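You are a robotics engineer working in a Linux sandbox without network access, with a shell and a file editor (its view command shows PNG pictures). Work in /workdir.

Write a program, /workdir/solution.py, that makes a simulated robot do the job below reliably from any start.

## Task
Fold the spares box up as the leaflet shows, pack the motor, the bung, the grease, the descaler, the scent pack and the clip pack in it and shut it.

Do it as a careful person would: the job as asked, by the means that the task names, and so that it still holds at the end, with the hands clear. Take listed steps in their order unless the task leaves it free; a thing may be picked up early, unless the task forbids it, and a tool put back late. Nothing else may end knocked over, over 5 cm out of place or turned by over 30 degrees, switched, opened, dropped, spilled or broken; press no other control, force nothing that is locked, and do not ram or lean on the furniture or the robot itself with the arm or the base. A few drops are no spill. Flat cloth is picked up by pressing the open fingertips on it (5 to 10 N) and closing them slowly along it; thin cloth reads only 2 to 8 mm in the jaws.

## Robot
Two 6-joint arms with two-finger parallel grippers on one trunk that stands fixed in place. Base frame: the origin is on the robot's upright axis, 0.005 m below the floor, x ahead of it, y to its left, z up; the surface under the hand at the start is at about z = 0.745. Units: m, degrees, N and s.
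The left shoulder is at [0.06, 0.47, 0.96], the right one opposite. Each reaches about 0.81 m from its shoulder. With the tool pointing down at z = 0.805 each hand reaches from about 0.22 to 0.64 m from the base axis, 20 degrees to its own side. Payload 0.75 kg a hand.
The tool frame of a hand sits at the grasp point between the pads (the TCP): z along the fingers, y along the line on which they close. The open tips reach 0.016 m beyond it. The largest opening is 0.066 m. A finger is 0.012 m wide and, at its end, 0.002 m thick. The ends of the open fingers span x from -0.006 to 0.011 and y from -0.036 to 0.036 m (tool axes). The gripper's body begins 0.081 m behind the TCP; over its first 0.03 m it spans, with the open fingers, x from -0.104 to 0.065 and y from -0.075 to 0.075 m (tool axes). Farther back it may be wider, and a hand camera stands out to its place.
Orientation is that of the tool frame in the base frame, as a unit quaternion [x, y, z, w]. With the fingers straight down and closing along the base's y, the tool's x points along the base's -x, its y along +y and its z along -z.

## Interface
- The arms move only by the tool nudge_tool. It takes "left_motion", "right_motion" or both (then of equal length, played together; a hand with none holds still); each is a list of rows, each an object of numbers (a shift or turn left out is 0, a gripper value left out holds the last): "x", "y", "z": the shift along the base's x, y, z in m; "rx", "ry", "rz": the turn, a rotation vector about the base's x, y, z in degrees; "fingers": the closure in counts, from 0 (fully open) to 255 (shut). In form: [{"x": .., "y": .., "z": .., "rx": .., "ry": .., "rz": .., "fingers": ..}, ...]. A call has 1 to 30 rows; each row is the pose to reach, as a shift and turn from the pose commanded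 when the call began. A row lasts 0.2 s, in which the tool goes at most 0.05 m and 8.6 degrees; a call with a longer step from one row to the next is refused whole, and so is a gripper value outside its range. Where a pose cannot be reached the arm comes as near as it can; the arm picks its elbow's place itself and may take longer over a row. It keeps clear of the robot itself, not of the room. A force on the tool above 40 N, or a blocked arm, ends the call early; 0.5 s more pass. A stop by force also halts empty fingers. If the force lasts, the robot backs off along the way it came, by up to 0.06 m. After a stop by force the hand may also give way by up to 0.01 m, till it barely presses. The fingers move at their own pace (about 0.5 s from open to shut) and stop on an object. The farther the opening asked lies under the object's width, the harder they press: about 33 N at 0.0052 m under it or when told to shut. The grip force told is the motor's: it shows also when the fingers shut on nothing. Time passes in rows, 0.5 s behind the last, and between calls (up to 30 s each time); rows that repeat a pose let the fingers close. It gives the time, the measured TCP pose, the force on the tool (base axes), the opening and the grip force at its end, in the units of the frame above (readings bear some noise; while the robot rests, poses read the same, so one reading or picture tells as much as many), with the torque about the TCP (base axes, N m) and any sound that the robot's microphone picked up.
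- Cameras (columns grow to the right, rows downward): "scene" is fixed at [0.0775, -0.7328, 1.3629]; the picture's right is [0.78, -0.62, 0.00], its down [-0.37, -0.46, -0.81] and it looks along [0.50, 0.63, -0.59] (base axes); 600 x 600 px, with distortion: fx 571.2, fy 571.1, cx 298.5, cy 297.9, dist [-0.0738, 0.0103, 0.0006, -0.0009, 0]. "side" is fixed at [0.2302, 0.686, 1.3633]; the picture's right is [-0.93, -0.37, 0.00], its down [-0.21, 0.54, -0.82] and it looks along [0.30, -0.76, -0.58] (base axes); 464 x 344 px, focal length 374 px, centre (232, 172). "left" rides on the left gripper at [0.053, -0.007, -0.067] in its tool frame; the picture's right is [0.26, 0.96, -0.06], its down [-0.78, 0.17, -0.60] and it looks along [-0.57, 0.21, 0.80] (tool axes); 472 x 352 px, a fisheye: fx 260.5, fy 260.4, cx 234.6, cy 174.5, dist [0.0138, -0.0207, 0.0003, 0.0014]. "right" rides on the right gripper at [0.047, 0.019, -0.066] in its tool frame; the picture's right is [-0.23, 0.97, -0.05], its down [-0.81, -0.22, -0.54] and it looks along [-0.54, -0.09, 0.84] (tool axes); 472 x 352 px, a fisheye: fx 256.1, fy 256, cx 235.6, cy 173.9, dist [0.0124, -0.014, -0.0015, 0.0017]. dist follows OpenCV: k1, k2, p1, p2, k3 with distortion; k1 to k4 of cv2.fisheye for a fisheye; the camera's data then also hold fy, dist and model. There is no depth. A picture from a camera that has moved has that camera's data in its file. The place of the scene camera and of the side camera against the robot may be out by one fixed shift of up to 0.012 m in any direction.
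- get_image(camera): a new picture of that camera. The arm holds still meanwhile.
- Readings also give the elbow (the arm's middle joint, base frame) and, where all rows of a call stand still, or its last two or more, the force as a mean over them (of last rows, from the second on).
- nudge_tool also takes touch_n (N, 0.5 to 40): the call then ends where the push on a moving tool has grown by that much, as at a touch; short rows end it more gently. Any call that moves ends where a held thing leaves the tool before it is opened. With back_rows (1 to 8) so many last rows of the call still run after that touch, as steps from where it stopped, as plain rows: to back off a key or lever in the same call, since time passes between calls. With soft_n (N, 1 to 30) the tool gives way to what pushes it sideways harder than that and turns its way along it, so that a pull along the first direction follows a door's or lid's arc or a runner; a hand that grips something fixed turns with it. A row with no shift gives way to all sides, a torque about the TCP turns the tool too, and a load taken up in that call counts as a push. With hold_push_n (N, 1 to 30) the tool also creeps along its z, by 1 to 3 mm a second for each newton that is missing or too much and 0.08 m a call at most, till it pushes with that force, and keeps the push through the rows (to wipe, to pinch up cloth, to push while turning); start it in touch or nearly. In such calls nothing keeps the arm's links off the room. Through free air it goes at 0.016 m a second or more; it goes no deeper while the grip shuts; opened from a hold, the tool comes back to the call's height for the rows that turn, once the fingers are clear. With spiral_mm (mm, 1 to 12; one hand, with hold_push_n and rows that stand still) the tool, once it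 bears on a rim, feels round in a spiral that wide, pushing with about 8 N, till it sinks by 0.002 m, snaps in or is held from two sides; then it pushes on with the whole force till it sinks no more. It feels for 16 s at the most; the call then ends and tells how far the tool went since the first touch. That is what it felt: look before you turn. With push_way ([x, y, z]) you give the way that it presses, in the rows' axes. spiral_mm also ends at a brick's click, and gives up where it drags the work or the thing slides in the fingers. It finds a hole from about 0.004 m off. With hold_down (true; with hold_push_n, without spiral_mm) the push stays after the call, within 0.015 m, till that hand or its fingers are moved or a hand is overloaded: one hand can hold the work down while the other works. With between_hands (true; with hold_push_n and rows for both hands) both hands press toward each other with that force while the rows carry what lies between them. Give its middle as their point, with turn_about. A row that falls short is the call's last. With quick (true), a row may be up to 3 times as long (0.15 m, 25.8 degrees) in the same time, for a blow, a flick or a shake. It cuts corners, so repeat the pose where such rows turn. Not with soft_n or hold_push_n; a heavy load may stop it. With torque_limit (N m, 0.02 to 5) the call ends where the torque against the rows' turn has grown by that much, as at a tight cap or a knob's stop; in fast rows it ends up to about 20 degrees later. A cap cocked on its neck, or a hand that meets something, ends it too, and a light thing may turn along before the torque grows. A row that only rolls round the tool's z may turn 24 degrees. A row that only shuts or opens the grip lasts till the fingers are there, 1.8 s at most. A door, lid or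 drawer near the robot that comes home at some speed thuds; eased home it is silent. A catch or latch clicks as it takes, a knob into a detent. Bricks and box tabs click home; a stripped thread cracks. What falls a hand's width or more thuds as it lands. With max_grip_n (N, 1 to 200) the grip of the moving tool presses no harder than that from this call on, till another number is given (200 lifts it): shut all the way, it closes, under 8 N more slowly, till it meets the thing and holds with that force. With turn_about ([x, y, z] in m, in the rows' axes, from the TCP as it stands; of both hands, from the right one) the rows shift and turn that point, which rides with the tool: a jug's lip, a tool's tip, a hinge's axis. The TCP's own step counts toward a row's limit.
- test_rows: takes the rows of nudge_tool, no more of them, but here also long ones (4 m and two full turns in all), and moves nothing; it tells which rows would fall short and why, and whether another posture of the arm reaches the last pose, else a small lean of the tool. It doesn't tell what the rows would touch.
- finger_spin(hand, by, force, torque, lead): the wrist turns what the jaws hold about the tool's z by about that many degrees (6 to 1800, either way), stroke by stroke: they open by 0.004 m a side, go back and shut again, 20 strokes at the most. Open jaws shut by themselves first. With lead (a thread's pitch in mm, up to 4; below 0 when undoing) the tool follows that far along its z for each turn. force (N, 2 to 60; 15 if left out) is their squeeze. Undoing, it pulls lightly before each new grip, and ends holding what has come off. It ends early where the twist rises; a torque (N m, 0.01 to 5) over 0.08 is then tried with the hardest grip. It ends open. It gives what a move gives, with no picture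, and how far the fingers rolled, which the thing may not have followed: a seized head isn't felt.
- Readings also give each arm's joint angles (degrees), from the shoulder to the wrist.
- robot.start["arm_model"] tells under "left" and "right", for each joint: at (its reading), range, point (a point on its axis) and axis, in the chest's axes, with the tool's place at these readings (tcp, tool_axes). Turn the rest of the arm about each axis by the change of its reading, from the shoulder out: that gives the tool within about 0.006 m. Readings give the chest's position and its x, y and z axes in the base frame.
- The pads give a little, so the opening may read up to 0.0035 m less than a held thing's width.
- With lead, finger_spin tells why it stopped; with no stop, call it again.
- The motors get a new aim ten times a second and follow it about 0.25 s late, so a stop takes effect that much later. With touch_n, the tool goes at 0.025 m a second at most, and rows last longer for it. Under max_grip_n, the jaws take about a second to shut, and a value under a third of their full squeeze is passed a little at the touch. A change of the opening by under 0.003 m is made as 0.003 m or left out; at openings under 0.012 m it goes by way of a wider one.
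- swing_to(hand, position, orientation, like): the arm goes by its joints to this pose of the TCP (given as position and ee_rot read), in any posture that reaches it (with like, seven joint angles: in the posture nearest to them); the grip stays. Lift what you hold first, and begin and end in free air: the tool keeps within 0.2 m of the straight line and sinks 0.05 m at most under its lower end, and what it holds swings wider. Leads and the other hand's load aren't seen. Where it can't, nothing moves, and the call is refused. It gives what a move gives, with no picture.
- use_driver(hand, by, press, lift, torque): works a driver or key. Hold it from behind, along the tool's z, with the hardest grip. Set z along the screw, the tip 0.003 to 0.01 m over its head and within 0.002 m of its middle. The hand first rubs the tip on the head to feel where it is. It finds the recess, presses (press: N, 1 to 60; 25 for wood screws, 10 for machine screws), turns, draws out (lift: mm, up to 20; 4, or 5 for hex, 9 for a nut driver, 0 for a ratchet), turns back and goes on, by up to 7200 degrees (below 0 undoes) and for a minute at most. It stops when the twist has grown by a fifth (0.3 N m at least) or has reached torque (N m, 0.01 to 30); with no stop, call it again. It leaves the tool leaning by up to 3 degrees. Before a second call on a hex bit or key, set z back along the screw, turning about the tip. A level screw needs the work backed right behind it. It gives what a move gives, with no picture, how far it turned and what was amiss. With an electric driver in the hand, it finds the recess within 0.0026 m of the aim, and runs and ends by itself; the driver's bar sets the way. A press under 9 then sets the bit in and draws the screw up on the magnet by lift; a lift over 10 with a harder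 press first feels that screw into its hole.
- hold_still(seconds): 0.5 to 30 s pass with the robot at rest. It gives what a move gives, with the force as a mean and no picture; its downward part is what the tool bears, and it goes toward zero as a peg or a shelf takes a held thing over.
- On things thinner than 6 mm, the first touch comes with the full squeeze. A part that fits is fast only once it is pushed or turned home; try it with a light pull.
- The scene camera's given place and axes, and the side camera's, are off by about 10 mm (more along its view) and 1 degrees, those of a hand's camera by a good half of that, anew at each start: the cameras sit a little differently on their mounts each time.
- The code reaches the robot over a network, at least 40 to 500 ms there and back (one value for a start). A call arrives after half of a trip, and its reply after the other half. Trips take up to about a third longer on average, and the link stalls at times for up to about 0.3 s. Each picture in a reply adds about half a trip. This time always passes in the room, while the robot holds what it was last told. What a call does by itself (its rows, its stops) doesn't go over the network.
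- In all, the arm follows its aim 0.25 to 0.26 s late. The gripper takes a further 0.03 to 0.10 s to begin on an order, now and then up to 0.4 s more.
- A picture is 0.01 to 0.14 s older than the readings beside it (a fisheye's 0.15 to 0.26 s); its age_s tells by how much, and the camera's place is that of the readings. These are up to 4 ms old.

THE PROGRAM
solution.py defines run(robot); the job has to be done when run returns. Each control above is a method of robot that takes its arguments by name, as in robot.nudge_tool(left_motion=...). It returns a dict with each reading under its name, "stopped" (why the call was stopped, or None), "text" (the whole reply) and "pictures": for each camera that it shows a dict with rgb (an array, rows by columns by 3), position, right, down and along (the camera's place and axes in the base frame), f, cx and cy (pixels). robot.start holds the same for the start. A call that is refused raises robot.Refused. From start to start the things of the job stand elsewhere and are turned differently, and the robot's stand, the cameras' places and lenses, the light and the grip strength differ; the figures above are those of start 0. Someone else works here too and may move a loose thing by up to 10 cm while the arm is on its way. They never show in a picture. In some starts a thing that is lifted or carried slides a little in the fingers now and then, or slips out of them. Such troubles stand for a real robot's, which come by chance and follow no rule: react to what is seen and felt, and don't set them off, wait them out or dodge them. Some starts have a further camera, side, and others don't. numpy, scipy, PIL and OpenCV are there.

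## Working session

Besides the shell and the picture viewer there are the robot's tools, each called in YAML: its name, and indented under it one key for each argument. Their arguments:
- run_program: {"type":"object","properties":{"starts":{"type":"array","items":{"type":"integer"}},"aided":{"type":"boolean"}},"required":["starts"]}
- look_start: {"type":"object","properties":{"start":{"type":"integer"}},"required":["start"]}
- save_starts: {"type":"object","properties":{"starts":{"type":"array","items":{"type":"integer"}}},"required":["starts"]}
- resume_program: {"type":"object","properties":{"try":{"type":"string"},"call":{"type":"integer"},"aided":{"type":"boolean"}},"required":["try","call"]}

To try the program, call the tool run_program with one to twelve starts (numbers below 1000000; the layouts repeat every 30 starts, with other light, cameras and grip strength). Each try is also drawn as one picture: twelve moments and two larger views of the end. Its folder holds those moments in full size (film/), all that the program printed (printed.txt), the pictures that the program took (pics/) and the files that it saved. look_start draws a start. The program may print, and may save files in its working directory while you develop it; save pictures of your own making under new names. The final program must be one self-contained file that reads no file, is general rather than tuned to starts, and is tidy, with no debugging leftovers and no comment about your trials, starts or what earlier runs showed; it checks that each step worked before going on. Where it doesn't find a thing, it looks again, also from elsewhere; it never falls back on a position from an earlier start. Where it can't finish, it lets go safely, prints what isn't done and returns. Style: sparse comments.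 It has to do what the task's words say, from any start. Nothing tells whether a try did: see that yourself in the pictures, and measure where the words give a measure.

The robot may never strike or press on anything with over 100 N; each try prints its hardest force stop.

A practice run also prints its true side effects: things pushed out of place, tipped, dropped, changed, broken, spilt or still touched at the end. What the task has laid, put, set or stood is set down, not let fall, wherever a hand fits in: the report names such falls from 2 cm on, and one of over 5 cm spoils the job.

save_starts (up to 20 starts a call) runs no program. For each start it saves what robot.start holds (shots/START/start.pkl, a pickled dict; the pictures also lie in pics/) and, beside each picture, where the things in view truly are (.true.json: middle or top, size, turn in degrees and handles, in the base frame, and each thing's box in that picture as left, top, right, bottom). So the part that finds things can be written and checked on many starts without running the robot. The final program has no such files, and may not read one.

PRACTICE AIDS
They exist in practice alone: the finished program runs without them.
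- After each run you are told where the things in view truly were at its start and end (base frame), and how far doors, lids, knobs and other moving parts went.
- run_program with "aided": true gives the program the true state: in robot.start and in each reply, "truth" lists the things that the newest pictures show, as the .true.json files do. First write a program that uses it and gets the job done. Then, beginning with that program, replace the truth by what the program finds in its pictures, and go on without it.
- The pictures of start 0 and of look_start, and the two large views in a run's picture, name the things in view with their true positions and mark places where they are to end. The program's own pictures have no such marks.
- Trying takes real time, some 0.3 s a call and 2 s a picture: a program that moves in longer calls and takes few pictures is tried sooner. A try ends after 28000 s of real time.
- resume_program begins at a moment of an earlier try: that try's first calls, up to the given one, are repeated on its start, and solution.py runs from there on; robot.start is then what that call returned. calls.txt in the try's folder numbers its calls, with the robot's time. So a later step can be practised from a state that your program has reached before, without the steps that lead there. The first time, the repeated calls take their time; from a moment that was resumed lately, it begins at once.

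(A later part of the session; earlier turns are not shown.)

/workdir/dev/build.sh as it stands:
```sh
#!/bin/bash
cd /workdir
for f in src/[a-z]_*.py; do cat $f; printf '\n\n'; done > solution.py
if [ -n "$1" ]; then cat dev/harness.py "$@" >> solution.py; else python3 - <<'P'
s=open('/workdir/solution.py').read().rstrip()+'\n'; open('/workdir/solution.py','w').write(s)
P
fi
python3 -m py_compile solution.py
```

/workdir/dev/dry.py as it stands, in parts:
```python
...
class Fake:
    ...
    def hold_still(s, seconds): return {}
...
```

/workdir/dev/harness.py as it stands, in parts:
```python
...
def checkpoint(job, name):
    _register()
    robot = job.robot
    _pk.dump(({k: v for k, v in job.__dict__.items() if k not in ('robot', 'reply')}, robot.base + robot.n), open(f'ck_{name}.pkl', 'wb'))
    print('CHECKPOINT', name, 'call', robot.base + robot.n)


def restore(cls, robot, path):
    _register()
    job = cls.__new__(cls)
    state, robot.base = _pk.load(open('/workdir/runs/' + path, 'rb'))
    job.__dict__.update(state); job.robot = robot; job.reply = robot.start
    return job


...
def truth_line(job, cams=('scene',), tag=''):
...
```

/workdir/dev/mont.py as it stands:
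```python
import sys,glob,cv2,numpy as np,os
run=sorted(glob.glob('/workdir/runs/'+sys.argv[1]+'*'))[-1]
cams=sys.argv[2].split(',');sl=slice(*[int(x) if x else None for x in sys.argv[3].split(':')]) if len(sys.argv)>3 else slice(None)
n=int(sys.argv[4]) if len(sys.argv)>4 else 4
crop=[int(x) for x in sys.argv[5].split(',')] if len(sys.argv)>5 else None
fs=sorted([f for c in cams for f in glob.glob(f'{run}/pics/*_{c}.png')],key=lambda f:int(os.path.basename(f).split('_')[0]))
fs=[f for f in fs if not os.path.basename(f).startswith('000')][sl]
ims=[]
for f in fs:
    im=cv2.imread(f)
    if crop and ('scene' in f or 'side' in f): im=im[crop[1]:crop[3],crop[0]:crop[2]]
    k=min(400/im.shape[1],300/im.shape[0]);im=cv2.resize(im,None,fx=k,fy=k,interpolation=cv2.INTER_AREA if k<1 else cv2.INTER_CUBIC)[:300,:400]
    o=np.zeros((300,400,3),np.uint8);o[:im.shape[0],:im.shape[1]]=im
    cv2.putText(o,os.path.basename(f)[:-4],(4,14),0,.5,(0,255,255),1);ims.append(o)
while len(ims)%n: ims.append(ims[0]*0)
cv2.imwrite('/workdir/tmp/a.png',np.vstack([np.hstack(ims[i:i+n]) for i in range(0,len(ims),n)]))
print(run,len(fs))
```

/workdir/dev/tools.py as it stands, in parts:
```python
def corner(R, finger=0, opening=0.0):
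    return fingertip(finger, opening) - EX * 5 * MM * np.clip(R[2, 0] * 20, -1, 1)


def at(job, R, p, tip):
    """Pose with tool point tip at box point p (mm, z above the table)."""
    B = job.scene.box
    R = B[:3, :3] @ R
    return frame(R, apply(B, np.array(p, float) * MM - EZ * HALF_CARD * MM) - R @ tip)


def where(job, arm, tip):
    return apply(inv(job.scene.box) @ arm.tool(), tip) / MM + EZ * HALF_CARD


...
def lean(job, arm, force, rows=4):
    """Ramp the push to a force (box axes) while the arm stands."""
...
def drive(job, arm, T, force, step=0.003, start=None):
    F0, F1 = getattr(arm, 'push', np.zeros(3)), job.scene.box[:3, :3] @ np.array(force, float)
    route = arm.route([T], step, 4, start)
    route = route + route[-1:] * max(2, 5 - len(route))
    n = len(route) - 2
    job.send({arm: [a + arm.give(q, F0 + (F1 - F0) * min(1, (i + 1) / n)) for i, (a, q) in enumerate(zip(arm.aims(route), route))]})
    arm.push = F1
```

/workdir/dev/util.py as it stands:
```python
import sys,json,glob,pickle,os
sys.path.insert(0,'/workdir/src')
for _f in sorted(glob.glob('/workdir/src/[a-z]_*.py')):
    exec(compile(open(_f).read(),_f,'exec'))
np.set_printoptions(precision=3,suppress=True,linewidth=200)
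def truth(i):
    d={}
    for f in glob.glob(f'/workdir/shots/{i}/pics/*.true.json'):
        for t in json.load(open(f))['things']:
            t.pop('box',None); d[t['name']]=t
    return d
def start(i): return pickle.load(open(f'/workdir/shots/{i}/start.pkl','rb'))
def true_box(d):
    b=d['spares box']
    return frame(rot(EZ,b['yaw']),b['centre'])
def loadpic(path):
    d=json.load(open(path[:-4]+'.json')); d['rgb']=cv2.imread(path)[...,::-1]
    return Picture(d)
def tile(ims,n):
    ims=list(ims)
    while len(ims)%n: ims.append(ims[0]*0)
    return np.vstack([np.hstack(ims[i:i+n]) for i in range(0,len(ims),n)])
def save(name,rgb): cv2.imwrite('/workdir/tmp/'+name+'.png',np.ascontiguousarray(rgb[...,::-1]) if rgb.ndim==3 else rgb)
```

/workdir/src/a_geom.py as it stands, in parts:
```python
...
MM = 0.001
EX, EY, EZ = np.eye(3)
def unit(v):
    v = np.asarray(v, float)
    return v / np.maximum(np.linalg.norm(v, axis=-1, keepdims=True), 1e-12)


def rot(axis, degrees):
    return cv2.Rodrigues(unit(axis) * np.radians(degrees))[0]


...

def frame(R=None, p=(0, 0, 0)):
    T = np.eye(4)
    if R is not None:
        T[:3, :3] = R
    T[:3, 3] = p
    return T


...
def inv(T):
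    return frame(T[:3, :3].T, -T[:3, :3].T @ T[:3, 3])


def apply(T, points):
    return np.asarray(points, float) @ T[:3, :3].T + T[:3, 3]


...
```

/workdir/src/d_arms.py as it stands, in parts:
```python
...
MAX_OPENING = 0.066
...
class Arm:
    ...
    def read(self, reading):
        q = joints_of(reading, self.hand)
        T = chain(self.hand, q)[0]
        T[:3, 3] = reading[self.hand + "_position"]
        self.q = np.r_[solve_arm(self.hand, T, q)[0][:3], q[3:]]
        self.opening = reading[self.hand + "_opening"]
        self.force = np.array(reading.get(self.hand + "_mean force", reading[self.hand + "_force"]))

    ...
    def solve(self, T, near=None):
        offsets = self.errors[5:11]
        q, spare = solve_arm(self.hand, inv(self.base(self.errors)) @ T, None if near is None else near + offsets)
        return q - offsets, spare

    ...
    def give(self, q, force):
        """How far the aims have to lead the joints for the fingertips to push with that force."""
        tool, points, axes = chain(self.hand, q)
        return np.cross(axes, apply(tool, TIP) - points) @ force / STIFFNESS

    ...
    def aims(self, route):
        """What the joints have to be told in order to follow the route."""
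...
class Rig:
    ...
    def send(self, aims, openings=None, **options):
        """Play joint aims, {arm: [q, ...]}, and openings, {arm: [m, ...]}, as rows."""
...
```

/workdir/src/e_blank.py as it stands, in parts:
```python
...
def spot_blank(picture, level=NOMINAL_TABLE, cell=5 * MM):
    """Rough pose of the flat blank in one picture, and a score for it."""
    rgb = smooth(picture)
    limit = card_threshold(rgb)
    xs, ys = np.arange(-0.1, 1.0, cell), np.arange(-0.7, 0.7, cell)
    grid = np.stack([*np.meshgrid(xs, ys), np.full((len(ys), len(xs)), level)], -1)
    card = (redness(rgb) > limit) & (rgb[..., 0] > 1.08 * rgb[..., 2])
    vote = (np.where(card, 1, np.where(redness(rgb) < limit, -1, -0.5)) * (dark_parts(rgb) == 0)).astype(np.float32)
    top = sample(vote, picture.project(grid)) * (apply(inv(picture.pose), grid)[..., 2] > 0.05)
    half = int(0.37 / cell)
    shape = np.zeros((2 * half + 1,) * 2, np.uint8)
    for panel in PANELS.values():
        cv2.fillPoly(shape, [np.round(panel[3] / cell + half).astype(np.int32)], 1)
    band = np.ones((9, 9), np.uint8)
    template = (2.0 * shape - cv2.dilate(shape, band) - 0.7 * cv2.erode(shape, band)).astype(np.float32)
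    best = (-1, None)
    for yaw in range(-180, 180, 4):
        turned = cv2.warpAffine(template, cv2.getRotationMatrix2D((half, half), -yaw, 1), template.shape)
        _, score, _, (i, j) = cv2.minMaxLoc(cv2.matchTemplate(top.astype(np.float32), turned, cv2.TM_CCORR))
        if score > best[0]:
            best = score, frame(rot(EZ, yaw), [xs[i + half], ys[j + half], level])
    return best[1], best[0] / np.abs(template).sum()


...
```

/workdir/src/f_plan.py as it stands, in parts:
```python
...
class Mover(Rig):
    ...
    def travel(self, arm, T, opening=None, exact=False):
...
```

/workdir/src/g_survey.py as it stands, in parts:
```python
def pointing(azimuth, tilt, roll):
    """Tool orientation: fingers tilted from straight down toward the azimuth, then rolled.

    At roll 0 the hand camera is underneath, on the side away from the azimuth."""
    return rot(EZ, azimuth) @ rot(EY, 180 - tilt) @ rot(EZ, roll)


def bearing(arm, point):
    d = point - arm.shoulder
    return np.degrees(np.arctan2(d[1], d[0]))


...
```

View /workdir/tmp/a.png

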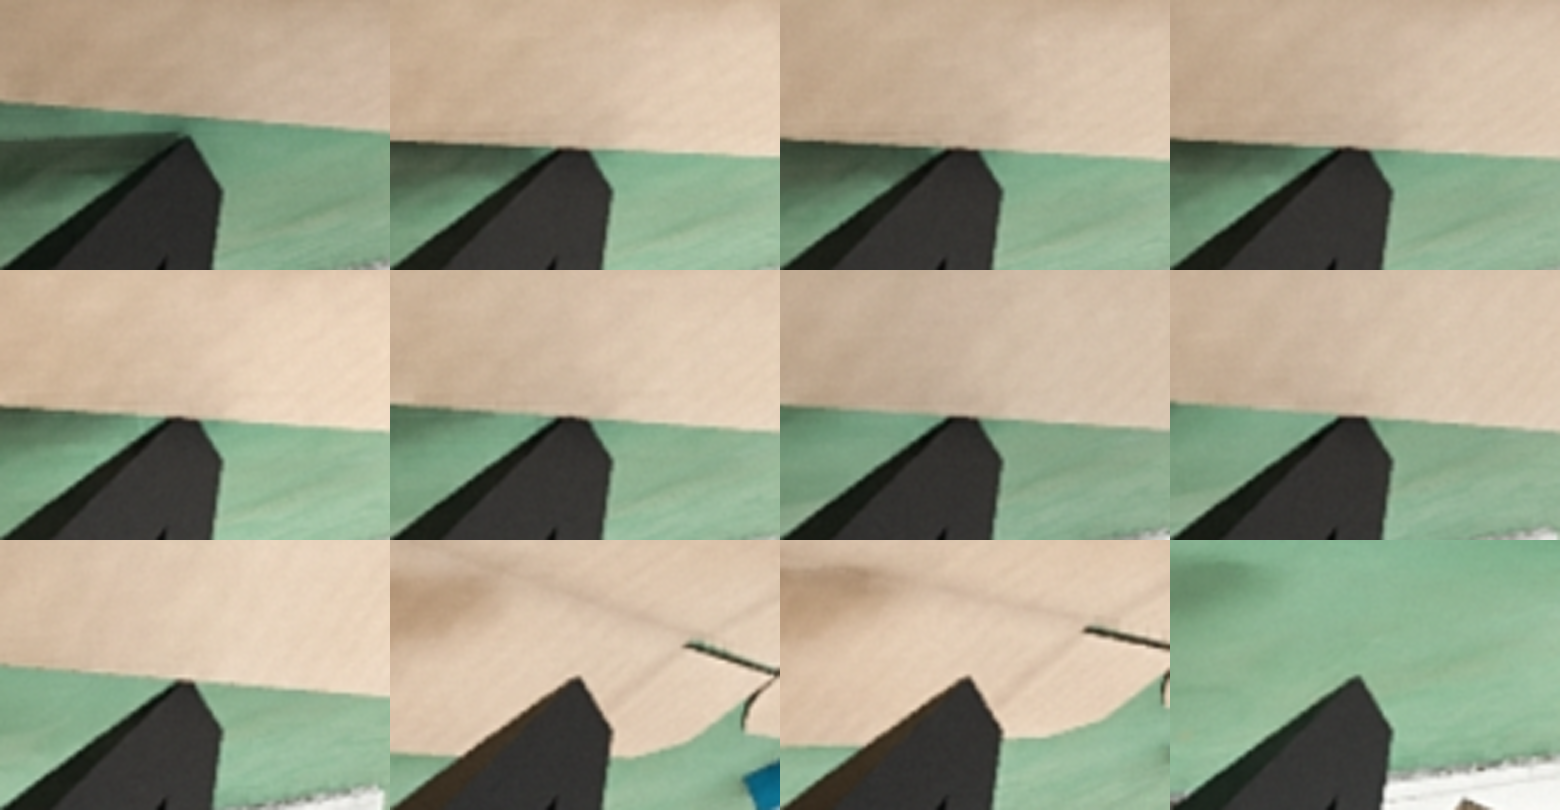

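```bash
cd /workdir && tail -3 runs/011_start21/calls.txt | cut -c1-200; cat >> dev/harness.py <<'E'


def sync_truth(job, seen, offset=(-0.4, 5.6, 1.4)):
    """Aided only: set the scene from the truth."""
    b = seen.get('spares box')
    if b:
        job.scene.box = frame(rot(EZ, b['yaw'] - 0.7), np.array(b['centre']) - np.array(offset) * MM)
    names = {'front wall': 'front', 'wall top': 'rim', 'inner wall': 'inner', 'back wall': 'back', 'lid': 'lid', 'lid flap': 'flap'}
    for w, s in (('left', -1), ('right', 1)):
        names.update({w + ' side': ('side', s), w + ' front ear': ('front ear', s), w + ' back ear': ('back ear', s), w + ' lid wing': ('wing', s)})
    for k, t in seen.items():
        if k in names: job.scene.angles[names[k]] = t['now']
E
cat > dev/e7.py <<'E'
def arc(job, arm, R, tip, y, r, a0, a1, s=1, t=3.0):
    n = max(1, int(abs(a1 - a0) / 5))
    route, F = [], []
    for a in np.radians(np.linspace(a0, a1, n + 1)):
        route.append(arm.solve(at(job, R, [s * (91.6 + r * np.cos(a)), y, 1.6 + r * np.sin(a)], tip), route[-1] if route else arm.q)[0])
        F.append(job.scene.box[:3, :3] @ [-s * np.sin(a), 0, np.cos(a)] * t)
    route += route[-1:] * 2; F += F[-1:] * 2; F[0] = F[0] * 0; F[1] = F[1] / 2
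    job.send({arm: [a + arm.give(q, f) for a, q, f in zip(arm.aims(route), route, F)]})
    arm.push = F[-1]


def experiment(robot):
    job = restore(Surveyor, robot, '011_start21/ck_down.pkl')
    L, Rr = job.arms['left'], job.arms['right']
    R = pointing(82, 48, 10); tip = corner(R, -1, MAX_OPENING)
    def show(tag): sync_truth(job, truth_line(job, ('side', 'right'), f'{tag} {where(job, Rr, tip)} {Rr.force}'))
    z0 = where(job, Rr, tip)[2]
    drive(job, Rr, at(job, R, [142, -25, z0], tip), [-3, 0, -2])
    lean(job, Rr, [-7, 0, -2])
    p0 = where(job, Rr, tip)
    for a in (10, 20, 30, 40, 50):
        c, s = np.cos(np.radians(a)), np.sin(np.radians(a))
        p = p0 + 51.4 * np.array([c - 1, 0, s])
        drive(job, Rr, at(job, R, p, tip), -(7 + a / 12) * np.array([c, 0, s]) + 2.5 * np.array([-s, 0, c]))
        truth_line(job, ('right',), f'{a} {p} {where(job, Rr, tip)} {Rr.force}')
        if where(job, Rr, tip)[0] < p[0] - 20: break
    drive(job, Rr, at(job, R, where(job, Rr, tip), tip), [0, 0, 0])
    drive(job, Rr, at(job, R, [160, -25, 45], tip), [0, 0, 0], 0.01); show('free')
    R = pointing(90, 58, 45); tip = corner(R, -1, MAX_OPENING)
    job.travel(Rr, at(job, R, [155, -25, 25], tip), MAX_OPENING)
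    for a in (50, 70, 90, 105, 120, 135, 150):
        a0 = job.scene.angles['side', 1]
        r = 44
        a0 = max(a0 - 15, 2)
        drive(job, Rr, at(job, R, [max(155 - a0, 91.6 + r * np.cos(np.radians(a0))), -25, 2.5 + r * np.sin(np.radians(a0))], tip), [0, 0, 0], 0.008)
        arc(job, Rr, R, tip, -25, r, a0, a); show(f'bend {a}')
        arc(job, Rr, R, tip, -25, r, a, max(a - 65, 5), t=0); show('free')
        checkpoint(job, f'b{a}')
    robot.hold_still(seconds=30); show('later')
E
dev/build.sh dev/tools.py dev/e7.py
```

```text
95 223.8 s nudge_tool
96 224.3 s get_image
97 225.1 s get_image
```

resume_program:
  try: "011_start21"
  call: 63
  aided: true

```text
start 21: the program ran to its end; ended at 335 s after 69 calls; force stops 0; side effects: spares is still touched; spares right side is still touched; picture: runs/012_start21/film.png
truly, at the start (base frame, m): spares box middle [0.398, 0.012, 0.747], turned -2.0 degrees; motor middle [0.555, 0.48, 0.76], turned 17.0 degrees; spares box inside top [0.398, 0.013, 0.748], turned -2.0 degrees; bung middle [0.4, 0.423, 0.756], turned 64.0 degrees; grease middle [0.532, -0.232, 0.756], turned 166.0 degrees; descaler middle [0.581, 0.314, 0.757], turned 69.0 degrees; scent pack middle [0.711, -0.208, 0.758], turned 161.0 degrees; clip pack middle [0.424, -0.312, 0.754], turned -153.0 degrees; spares box wall top middle [0.392, -0.124, 0.747], turned to -0.0 degrees (shut 90.0, open 0.0); spares box front wall middle [0.393, -0.096, 0.747], turned to -0.0 degrees (shut 90.0, open 0.0); spares box left front ear middle [0.277, -0.091, 0.747], turned to -0.0 degrees (shut 90.0, open 0.0); spares box inner wall middle [0.391, -0.153, 0.747], turned to -0.0 degrees (shut 90.0, open 0.0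); spares box left side middle [0.28, 0.016, 0.747], turned to -0.0 degrees (shut 90.0, open 0.0); spares box left back ear middle [0.285, 0.123, 0.747], turned to 0.0 degrees (shut 90.0, open 0.0); spares box left lid wing middle [0.299, 0.228, 0.747], turned to 0.0 degrees (shut 90.0, open 0.0); spares box right front ear middle [0.51, -0.1, 0.747], turned to -0.0 degrees (shut 90.0, open 0.0)
truly, at the end (base frame, m): spares box middle [0.388, 0.008, 0.747], turned -6.0 degrees; motor middle [0.555, 0.48, 0.76], turned 17.0 degrees; spares box inside top [0.388, 0.009, 0.748], turned -6.0 degrees; bung middle [0.4, 0.423, 0.756], turned 64.0 degrees; grease middle [0.532, -0.232, 0.756], turned 166.0 degrees; descaler middle [0.581, 0.314, 0.757], turned 69.0 degrees; scent pack middle [0.711, -0.208, 0.758], turned 161.0 degrees; clip pack middle [0.424, -0.312, 0.754], turned -153.0 degrees; spares box right side middle [0.479, -0.003, 0.772], turned to 88.0 degrees (shut 90.0, open 0.0); spares box left back ear middle [0.283, 0.127, 0.747], turned to 0.0 degrees (shut 90.0, open 0.0); spares box back wall middle [0.399, 0.114, 0.747], turned to 0.0 degrees (shut 90.0, open 0.0); spares box left side middle [0.271, 0.021, 0.747], turned to 0.0 degrees (shut 90.0, open 0.0); spares box right front ear middle [0.468, -0.11, 0.772], turned to -1.3 degrees (shut 90.0, open 0.0); spares box right back ear middle [0.492, 0.103, 0.772], turned to -1.3 degrees (shut 90.0, open 0.0); spares box front wall middle [0.376, -0.099, 0.747], turned to -0.0 degrees (shut 90.0, open 0.0); spares box left lid wing middle [0.305, 0.231, 0.747], turned to 0.0 degrees (shut 90.0, open 0.0)
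truly, parts that move: spares box wall top turns from 90 (shut) to 0 (open) degrees: -0 at the start, -0 to -0 on the way, -0 at the end; spares box front wall turns from 90 (shut) to 0 (open) degrees: -0 at the start, -0 to -0 on the way, -0 at the end; spares box left front ear turns from 90 (shut) to 0 (open) degrees: -0 at the start, -0 to -0 on the way, -0 at the end; spares box inner wall turns from 90 (shut) to 0 (open) degrees: -0 at the start, -0 to -0 on the way, -0 at the end; spares box left side turns from 90 (shut) to 0 (open) degrees: -0 at the start, -0 to -0 on the way, 0 at the end; spares box left back ear turns from 90 (shut) to 0 (open) degrees: 0 at the start, 0 to 0 on the way, 0 at the end; spares box left lid wing turns from 90 (shut) to 0 (open) degrees: 0 at the start, 0 to 0 on the way, 0 at the end; spares box right front ear turns from 90 (shut) to 0 (open) degrees: -0 at the start, -12.6 to 0.9 on the way, -1.3 at the end
10 [140.4 -25.2  12.3] [138.3 -26.5  12.3] [17.7 -0.4 -6.8] #67 box (([-4.4,5.2,1.4]),-1,0) Rside=10
20 [138.  -25.2  21. ] [135.2 -28.9  17.2] [18.9 -0.9 -7.2] #69 box (([-6.4,4.2,1.4]),-1,0) Rside=16
30 [134.3 -25.2  29.1] [130.9 -29.5  25.9] [18.7 -2.6 -3.6] #71 box (([-7.4,4.2,1.4]),-1,0) Rside=26
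40 [129.1 -25.2  36.4] [125.5 -28.9  34.1] [17.8 -3.7 -1.1] #73 box (([-7.4,4.2,1.4]),-1,0) Rside=37
50 [122.8 -25.2  42.8] [119.6 -28.4  41.1] [16.4 -4.3  1.5] #75 box (([-7.4,4.2,1.4]),-1,0) Rside=48
free [159.7 -24.2  45.7] [-8.6 -5.4  2.8] #79 box (([-7.4,4.2,1.4]),-1,0) Rside=22
bend 50 [121.9 -25.1  38.8] [12.6  3.9 -6.4] #84 box (([-1.4,5.6,1.4]),0,0) Rside=57
free [142.6 -27.   10.7] [-4.9 -3.7  5.3] #87 box (([-0.4,4.6,1.4]),1,0) Rside=18
CHECKPOINT b50 call 87
bend 70 [103.7 -23.5  45. ] [10.9  2.5 -5.8] #91 box (([-0.4,5.6,1.4]),1,0) Rside=80
free [141.6 -25.5  13.1] [-4.6 -3.4  6. ] #94 box (([-0.4,5.6,1.4]),1,0) Rside=21
CHECKPOINT b70 call 94
bend 90 [ 86.6 -21.   44.5] [10.5  3.7 -7.2] #98 box (([-2.4,4.6,1.4]),0,0) RFear=1 Rside=99
free [136.6 -26.1  24.5] [-5.1 -3.9  5.5] #101 box (([-0.4,5.6,1.4]),1,0) RFear=1 Rside=35
CHECKPOINT b90 call 101
bend 105 [ 73.6 -20.6  44.8] [10.4  4.3 -5. ] #105 box (([-0.4,5.6,1.4]),1,0) RFear=1 Rside=117
free [126.  -24.3  30.3] [-7.6 -4.3  3.2] #108 box (([-0.4,5.6,1.4]),1,0) RFear=1 Rside=64
CHECKPOINT b105 call 108
bend 120 [ 62.4 -20.2  41. ] [ 8.7  3.6 -3. ] #112 box (([-0.4,5.6,1.4]),1,0) Rside=131
free [116.4 -23.2  39.9] [-5.2 -3.1  2.9] #115 box (([-0.4,5.6,1.4]),1,0) Rside=72
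CHECKPOINT b120 call 115
bend 135 [ 59.7 -22.4  35.5] [4.8 0.2 4.6] #119 box (([-0.4,5.6,1.4]),1,0) RBear=-6 RFear=-6 Rside=137
free [106.7 -24.   43.3] [-6.7 -4.2  2.7] #122 box (([-0.4,5.6,1.4]),1,0) RBear=-1 RFear=-1 Rside=80
CHECKPOINT b135 call 122
bend 150 [ 61.3 -24.3  31.3] [6.5 0.2 7.4] #126 box (([-0.4,5.6,1.4]),1,0) RBear=-13 RFear=-13 Rside=141
free [ 96.6 -25.2  46.2] [-6.7 -4.4  2.9] #129 box (([-0.4,5.6,1.4]),1,0) RBear=-1 RFear=-1 Rside=88
CHECKPOINT b150 call 129
later [ 96.6 -25.2  46.2] [-6.7 -4.4  2.9] #132 box (([-0.4,5.6,1.4]),1,0) RBear=-1 RFear=-1 Rside=88
real time 209
```

```bash
cd /workdir && python3 dev/mont.py 012 side -16: 4 80,80,280,230
```

```text
/workdir/runs/012_start21 16
```

View /workdir/tmp/a.png

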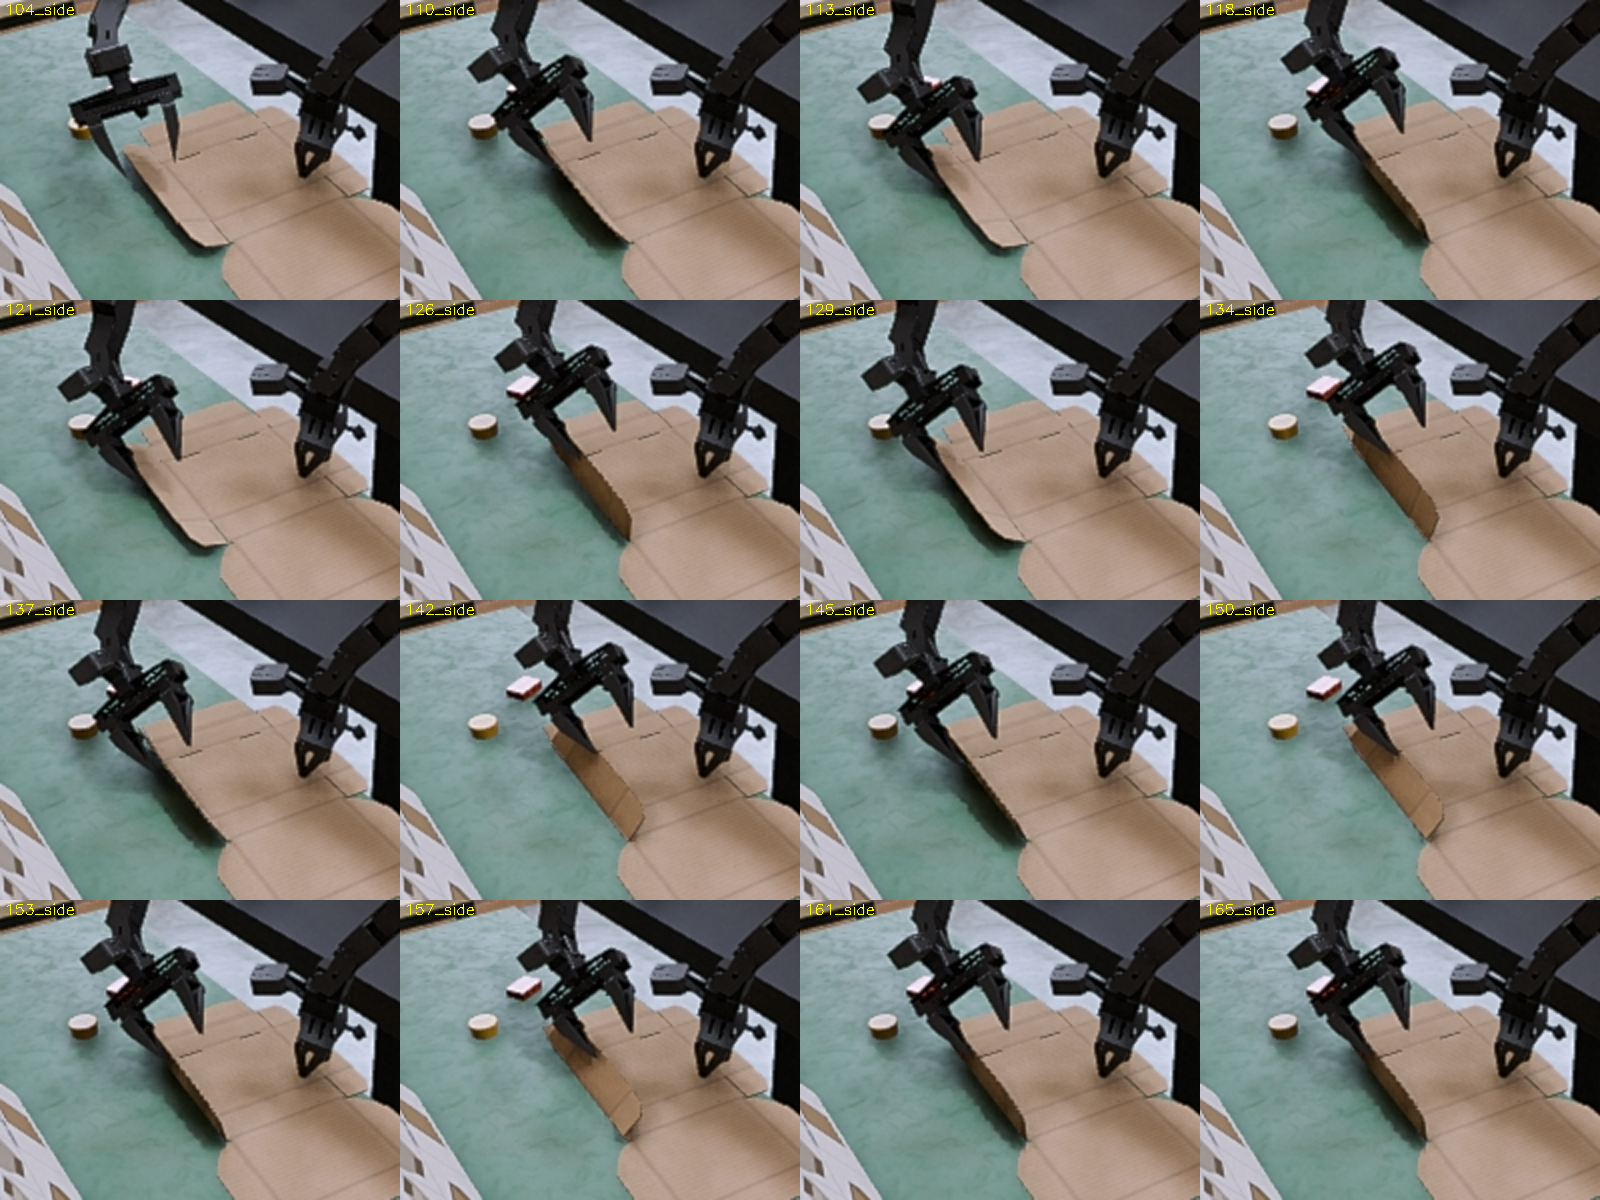

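```bash
cd /workdir && python3 - <<'E'
s=open('dev/e7.py').read()
arc=s[:s.index('def experiment')]
open('dev/tools.py','a').write('\n\n'+arc)
open('dev/e8.py','w').write('''def experiment(robot):
    job = restore(Surveyor, robot, '012_start21/ck_b50.pkl')
    L, Rr = job.arms['left'], job.arms['right']
    R = pointing(90, 58, 45); tip = corner(R, -1, MAX_OPENING)
    def show(tag): sync_truth(job, truth_line(job, ('right',), f'{tag} {where(job, Rr, tip)} {Rr.force}'))
    for a, wait in ((60, 0), (82, 0), (82, 10), (95, 0), (105, 0), (115, 0), (125, 0)):
        a0 = job.scene.angles['side', 1]
        r = 44
        a0 = max(a0 - 18, 2)
        p = [max(150 - a0, 91.6 + r * np.cos(np.radians(a0))), -25, 2.5 + r * np.sin(np.radians(a0))]
        if a > 60: drive(job, Rr, at(job, R, [p[0] + 20, -25, p[2] + 15], tip), [0, 0, 0], 0.015)
        drive(job, Rr, at(job, R, p, tip), [0, 0, 0], 0.008)
        arc(job, Rr, R, tip, -25, r, a0, a); show(f'bend {a}')
        if wait: robot.hold_still(seconds=wait)
        arc(job, Rr, R, tip, -25, r, a, a - 30, t=0)
        drive(job, Rr, at(job, R, where(job, Rr, tip) + [20, 0, 40], tip), [0, 0, 0], 0.01)
        show('free')
        checkpoint(job, f'b{a}')
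    robot.hold_still(seconds=20); show('later')
''')
E
dev/build.sh dev/tools.py dev/e8.py
```

```text
(no output)
```

resume_program:
  try: "012_start21"
  call: 87
  aided: true

```text
start 21: the program ran to its end; ended at 354 s after 51 calls; force stops 0; side effects: spares is still touched; picture: runs/013_start21/film.png
truly, at the start (base frame, m): spares box middle [0.398, 0.012, 0.747], turned -2.0 degrees; motor middle [0.555, 0.48, 0.76], turned 17.0 degrees; spares box inside top [0.398, 0.013, 0.748], turned -2.0 degrees; bung middle [0.4, 0.423, 0.756], turned 64.0 degrees; grease middle [0.532, -0.232, 0.756], turned 166.0 degrees; descaler middle [0.581, 0.314, 0.757], turned 69.0 degrees; scent pack middle [0.711, -0.208, 0.758], turned 161.0 degrees; clip pack middle [0.424, -0.312, 0.754], turned -153.0 degrees; spares box wall top middle [0.392, -0.124, 0.747], turned to -0.0 degrees (shut 90.0, open 0.0); spares box front wall middle [0.393, -0.096, 0.747], turned to -0.0 degrees (shut 90.0, open 0.0); spares box left front ear middle [0.277, -0.091, 0.747], turned to -0.0 degrees (shut 90.0, open 0.0); spares box inner wall middle [0.391, -0.153, 0.747], turned to -0.0 degrees (shut 90.0, open 0.0); spares box left side middle [0.28, 0.016, 0.747], turned to -0.0 degrees (shut 90.0, open 0.0); spares box left back ear middle [0.285, 0.123, 0.747], turned to 0.0 degrees (shut 90.0, open 0.0); spares box left lid wing middle [0.299, 0.228, 0.747], turned to 0.0 degrees (shut 90.0, open 0.0); spares box right front ear middle [0.51, -0.1, 0.747], turned to -0.0 degrees (shut 90.0, open 0.0)
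truly, at the end (base frame, m): spares box middle [0.388, 0.008, 0.747], turned -6.0 degrees; motor middle [0.555, 0.48, 0.76], turned 17.0 degrees; spares box inside top [0.388, 0.01, 0.748], turned -6.0 degrees; bung middle [0.4, 0.423, 0.756], turned 64.0 degrees; grease middle [0.532, -0.232, 0.756], turned 166.0 degrees; descaler middle [0.581, 0.314, 0.757], turned 69.0 degrees; scent pack middle [0.711, -0.208, 0.758], turned 161.0 degrees; clip pack middle [0.424, -0.312, 0.754], turned -153.0 degrees; spares box left back ear middle [0.283, 0.126, 0.747], turned to 0.0 degrees (shut 90.0, open 0.0); spares box back wall middle [0.399, 0.115, 0.747], turned to 0.0 degrees (shut 90.0, open 0.0); spares box left side middle [0.272, 0.02, 0.747], turned to 0.1 degrees (shut 90.0, open 0.0); spares box right side middle [0.485, -0.002, 0.772], turned to 76.7 degrees (shut 90.0, open 0.0); spares box right front ear middle [0.474, -0.109, 0.772], turned to -0.1 degrees (shut 90.0, open 0.0); spares box left lid wing middle [0.304, 0.231, 0.747], turned to 0.0 degrees (shut 90.0, open 0.0); spares box lid middle [0.41, 0.216, 0.747], turned to -0.0 degrees (shut 90.0, open 0.0); spares box right back ear middle [0.496, 0.104, 0.772], turned to -0.1 degrees (shut 90.0, open 0.0)
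truly, parts that move: spares box wall top turns from 90 (shut) to 0 (open) degrees: -0 at the start, -0 to -0 on the way, -0 at the end; spares box front wall turns from 90 (shut) to 0 (open) degrees: -0 at the start, -0 to -0 on the way, -0 at the end; spares box left front ear turns from 90 (shut) to 0 (open) degrees: -0 at the start, -0 to -0 on the way, -0 at the end; spares box inner wall turns from 90 (shut) to 0 (open) degrees: -0 at the start, -0 to -0 on the way, -0 at the end; spares box left side turns from 90 (shut) to 0 (open) degrees: -0 at the start, -0 to 0.1 on the way, 0.1 at the end; spares box left back ear turns from 90 (shut) to 0 (open) degrees: 0 at the start, 0 to 0 on the way, 0 at the end; spares box left lid wing turns from 90 (shut) to 0 (open) degrees: 0 at the start, 0 to 0 on the way, 0 at the end; spares box right front ear turns from 90 (shut) to 0 (open) degrees: -0 at the start, -0.1 to -0 on the way, -0.1 at the end
bend 60 [112.6 -24.4  42.5] [11.9  3.2 -5.7] #90 box (([-1.4,5.6,1.4]),1,0) Rside=69
free [154.2 -24.9  68.4] [-0.3  0.4 -4.5] #93 box (([-0.4,5.6,1.4]),1,0) Rside=35
CHECKPOINT b60 call 93
bend 82 [ 92.6 -22.2  44.4] [11.   3.3 -6. ] #97 box (([-0.4,5.6,1.4]),1,0) Rside=94
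free [142.4 -25.7  80.1] [-0.6  0.7 -5.2] #100 box (([-0.4,5.6,1.4]),1,0) Rside=49
CHECKPOINT b82 call 100
bend 82 [ 88.2 -19.9  44.8] [ 8.5  3.  -7. ] #104 box (([-0.4,5.6,1.4]),0,0) Rside=99
free [142.  -25.5  80.8] [-0.2  0.5 -4.8] #108 box (([-0.4,5.6,1.4]),1,0) Rside=58
CHECKPOINT b82 call 108
bend 95 [ 80.1 -19.9  45.7] [10.4  4.4 -6.2] #112 box (([-0.4,4.6,1.4]),1,0) Rside=110
free [133.5 -25.5  83.9] [-0.4  0.7 -4.6] #115 box (([-0.4,5.6,1.4]),1,0) Rside=62
CHECKPOINT b95 call 115
bend 105 [ 72.4 -19.8  43.8] [10.3  4.4 -5.4] #119 box (([-1.4,5.6,1.4]),1,0) Rside=118
free [124.2 -25.8  88.4] [-0.2  0.5 -5. ] #122 box (([-0.4,5.6,1.4]),1,0) Rside=67
CHECKPOINT b105 call 122
bend 115 [ 65.6 -19.   43. ] [ 8.7  3.6 -3.3] #126 box (([-0.4,5.6,1.4]),1,0) Rside=127
free [117.  -26.1  87.8] [-0.2  0.8 -4.9] #129 box (([-0.4,5.6,1.4]),1,0) Rside=72
CHECKPOINT b115 call 129
bend 125 [ 59.4 -19.6  40.6] [ 8.1  3.8 -2.6] #133 box (([-0.4,5.6,1.4]),1,0) Rside=134
free [111.3 -25.6  86.5] [-0.1  0.2 -4.7] #136 box (([-0.4,5.6,1.4]),1,0) Rside=77
CHECKPOINT b125 call 136
later [111.3 -25.6  86.5] [-0.1  0.2 -4.7] #138 box (([-0.4,5.6,1.4]),1,0) Rside=77
real time 172
```

```bash
cd /workdir && python3 - <<'E'
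p='src/a_geom.py'; s=open(p).read()
s=s.replace('''def frame(R=None, p=(0, 0, 0)):
    T = np.eye(4)
    if R is not None:
        T[:3, :3] = R
    T[:3, 3] = p
    return T
''','''def turned(axis, radians):
    """Rotations about a coordinate axis (0, 1 or 2), for any array of angles."""
    i, j = (axis + 1) % 3, (axis + 2) % 3
    R = np.zeros(np.shape(radians) + (3, 3))
    R[..., axis, axis] = 1
    R[..., i, i] = R[..., j, j] = np.cos(radians)
    R[..., j, i] = np.sin(radians)
    R[..., i, j] = -R[..., j, i]
    return R


def frame(R=None, p=(0, 0, 0)):
    R = np.eye(3) if R is None else R
    T = np.zeros(np.broadcast_shapes(R.shape[:-2], np.shape(p)[:-1]) + (4, 4))
    T[..., :3, :3], T[..., :3, 3], T[..., 3, 3] = R, p, 1
    return T
''')
s=s.replace('''    return frame(T[:3, :3].T, -T[:3, :3].T @ T[:3, 3])
''','''    R = np.swapaxes(T[..., :3, :3], -1, -2)
    return frame(R, -(R @ T[..., :3, 3:])[..., 0])
''')
s=s.replace('''    return np.asarray(points, float) @ T[:3, :3].T + T[:3, 3]
''','''    points = np.asarray(points, float)
    shift = T[..., None, :3, 3] if T.ndim > 2 and points.ndim > 1 else T[..., :3, 3]
    return points @ np.swapaxes(T[..., :3, :3], -1, -2) + shift
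''')
open(p,'w').write(s)
p='src/e_blank.py'; s=open(p).read()
s=s.replace("turned = cv2.warpAffine","rotated = cv2.warpAffine").replace("top.astype(np.float32), turned,","top.astype(np.float32), rotated,")
open(p,'w').write(s)
E
cat > src/b_kin.py <<'E'
SHOULDER = np.array([0.06, 0.47, 0.96])
UPPER_ARM = np.array([0.05955, 0.0, 0.3])
FOREARM, WRIST = 0.3, 0.1997
JOINT_RANGE = np.radians([[-175, 175], [-104, 70], [2, 178], [-175, 175], [-105, 126], [-175, 175]])
EASY_POSTURE = np.radians([0, 0, 90, 0, 90, 0])
SIDE = {"left": 1, "right": -1}


def joints_of(reading, hand):
    """The six moving joints in radians, with the same senses for both arms."""
    q = np.radians(np.delete(np.array(reading[hand + "_joint angles"], float), 2))
    return q * [-SIDE[hand], 1, 1, -SIDE[hand], 1, -SIDE[hand]]


def chain(hand, q):
    """Tool pose, and a point and the axis of each joint."""
    q = np.moveaxis(q, -1, 0)
    R2 = turned(2, q[0]) @ turned(1, q[1])
    R3 = R2 @ turned(1, q[2])
    R5 = R3 @ turned(2, q[3]) @ turned(1, q[4])
    shoulder = SHOULDER * [1, SIDE[hand], 1] + 0 * R2[..., 0]
    elbow = shoulder + R2 @ UPPER_ARM
    wrist = elbow + R3[..., 2] * FOREARM
    tool = frame(R5 @ turned(2, q[5]), wrist + R5[..., 2] * WRIST)
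    points = np.stack([shoulder, shoulder, elbow, wrist, wrist, wrist], -2)
    axes = np.stack([EZ + 0 * wrist, R2[..., 1], R2[..., 1], R3[..., 2], R5[..., 1], R5[..., 2]], -2)
    return tool, points, axes


def solve_arm(hand, T, near=None):
    """Joint angles for tool poses, and the reach that is left in metres."""
    d = T[..., :3, 3] - T[..., :3, 2] * WRIST - SHOULDER * [1, SIDE[hand], 1]
    span, upper = np.linalg.norm(d, axis=-1), np.linalg.norm(UPPER_ARM)
    crook = np.arctan2(UPPER_ARM[0], UPPER_ARM[2])
    at_shoulder = np.arccos(np.clip((upper ** 2 + span ** 2 - FOREARM ** 2) / (2 * upper * span), -1, 1))
    at_elbow = np.arccos(np.clip((upper ** 2 + FOREARM ** 2 - span ** 2) / (2 * upper * FOREARM), -1, 1))
    q = [np.arctan2(d[..., 1], d[..., 0]), np.arctan2(np.hypot(d[..., 0], d[..., 1]), d[..., 2]) - at_shoulder - crook,
         np.pi - at_elbow + crook]
    W = turned(1, -q[1] - q[2]) @ turned(2, -q[0]) @ T[..., :3, :3]
    q = np.stack(q + [np.arctan2(W[..., 1, 2], W[..., 0, 2]), np.arccos(np.clip(W[..., 2, 2], -1, 1)),
                      np.arctan2(W[..., 2, 1], -W[..., 2, 0])], -1)
    near, weights = (EASY_POSTURE, [0, 0, 0, 1, 0.5, 0]) if near is None else (near, np.ones(6))
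    a, b = [o - 2 * np.pi * np.round((o - near) / (2 * np.pi))
            for o in (q, q * [1, 1, 1, 1, -1, 1] + [0, 0, 0, np.pi, 0, np.pi])]
    return np.where((abs(a - near) @ weights < abs(b - near) @ weights)[..., None], a, b), upper + FOREARM - span


def posture_margin(q, spare):
    """1 or more for an easy posture, below 0 for one that cannot be used."""
    limits = np.degrees(np.minimum(q - JOINT_RANGE[:, 0], JOINT_RANGE[:, 1] - q).min(-1))
    bend = np.abs(np.degrees(q[..., 4]))
    return np.minimum((spare - 0.004) / 0.025, np.min([(limits - 4) / 15, (bend - 9) / 15, (102 - bend) / 8], 0))


def aim(z, x):
    """Tool orientation with its fingers along z and its camera side toward x."""
    z = unit(z)
    y = unit(np.cross(z, x))
    return np.column_stack([np.cross(y, z), y, z])


def pointing(azimuth, tilt, roll):
    """Tool orientation: fingers tilted from straight down toward the azimuth, then rolled.

    At roll 0 the hand camera is underneath, on the side away from the azimuth."""
    return turned(2, np.radians(azimuth)) @ turned(1, np.radians(180 - tilt)) @ turned(2, np.radians(roll))


def _orientations(step=10):
    ways = [(azimuth, tilt, roll) for tilt in range(0, 101, step) for roll in range(0, 360, 15)
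            for azimuth in np.linspace(0, 360, 1 + round(360 / step * np.sin(np.radians(tilt))), endpoint=False)]
    return pointing(*np.transpose(ways))


ORIENTATIONS = _orientations()
E
python3 - <<'E'
p='/workdir/src/g_survey.py'; s=open(p).read()
s=s[s.index('def bearing'):]
open(p,'w').write(s)
E
python3 -c "
exec(open('/workdir/dev/util.py').read())
import time
print(ORIENTATIONS.shape); t=time.time(); q,sp=solve_arm('left',frame(ORIENTATIONS,[.4,0,.77])); print(time.time()-t,(posture_margin(q,sp)>0).mean())
T=chain('left',q)[0]; print(np.abs(T-frame(ORIENTATIONS,[.4,0,.77]))[sp>0].max())
"; python3 - <<'E'
import cv2,glob,json
import numpy as np
best=[]
exec(open('/workdir/dev/util.py').read())
im=cv2.imread('/workdir/shots/21/pics/000_scene.png')
cv2.imwrite('/workdir/tmp/a.png',cv2.resize(im[110:400,0:230],None,fx=3.5,fy=3.5,interpolation=cv2.INTER_CUBIC))
E
ls tmp
```

```text
(6456, 3, 3)
a.png
b.png
c.png
cal.pkl
ck_down.pkl
ck_held.pkl
data.pkl
fits.pkl
log.pkl
top.npyTraceback (most recent call last):
  File "<string>", line 4, in <module>
    print(ORIENTATIONS.shape); t=time.time(); q,sp=solve_arm('left',frame(ORIENTATIONS,[.4,0,.77])); print(time.time()-t,(posture_margin(q,sp)>0).mean())
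                                                                                                                          ~~~~~~~~~~~~~~^^^^^^
  File "/workdir/src/f_plan.py", line 42, in posture_margin
    return min((spare - 0.004) / 0.025, (limits - 4) / 15, (bend - 9) / 15, (102 - bend) / 8)
ValueError: The truth value of an array with more than one element is ambiguous. Use a.any() or a.all()
```

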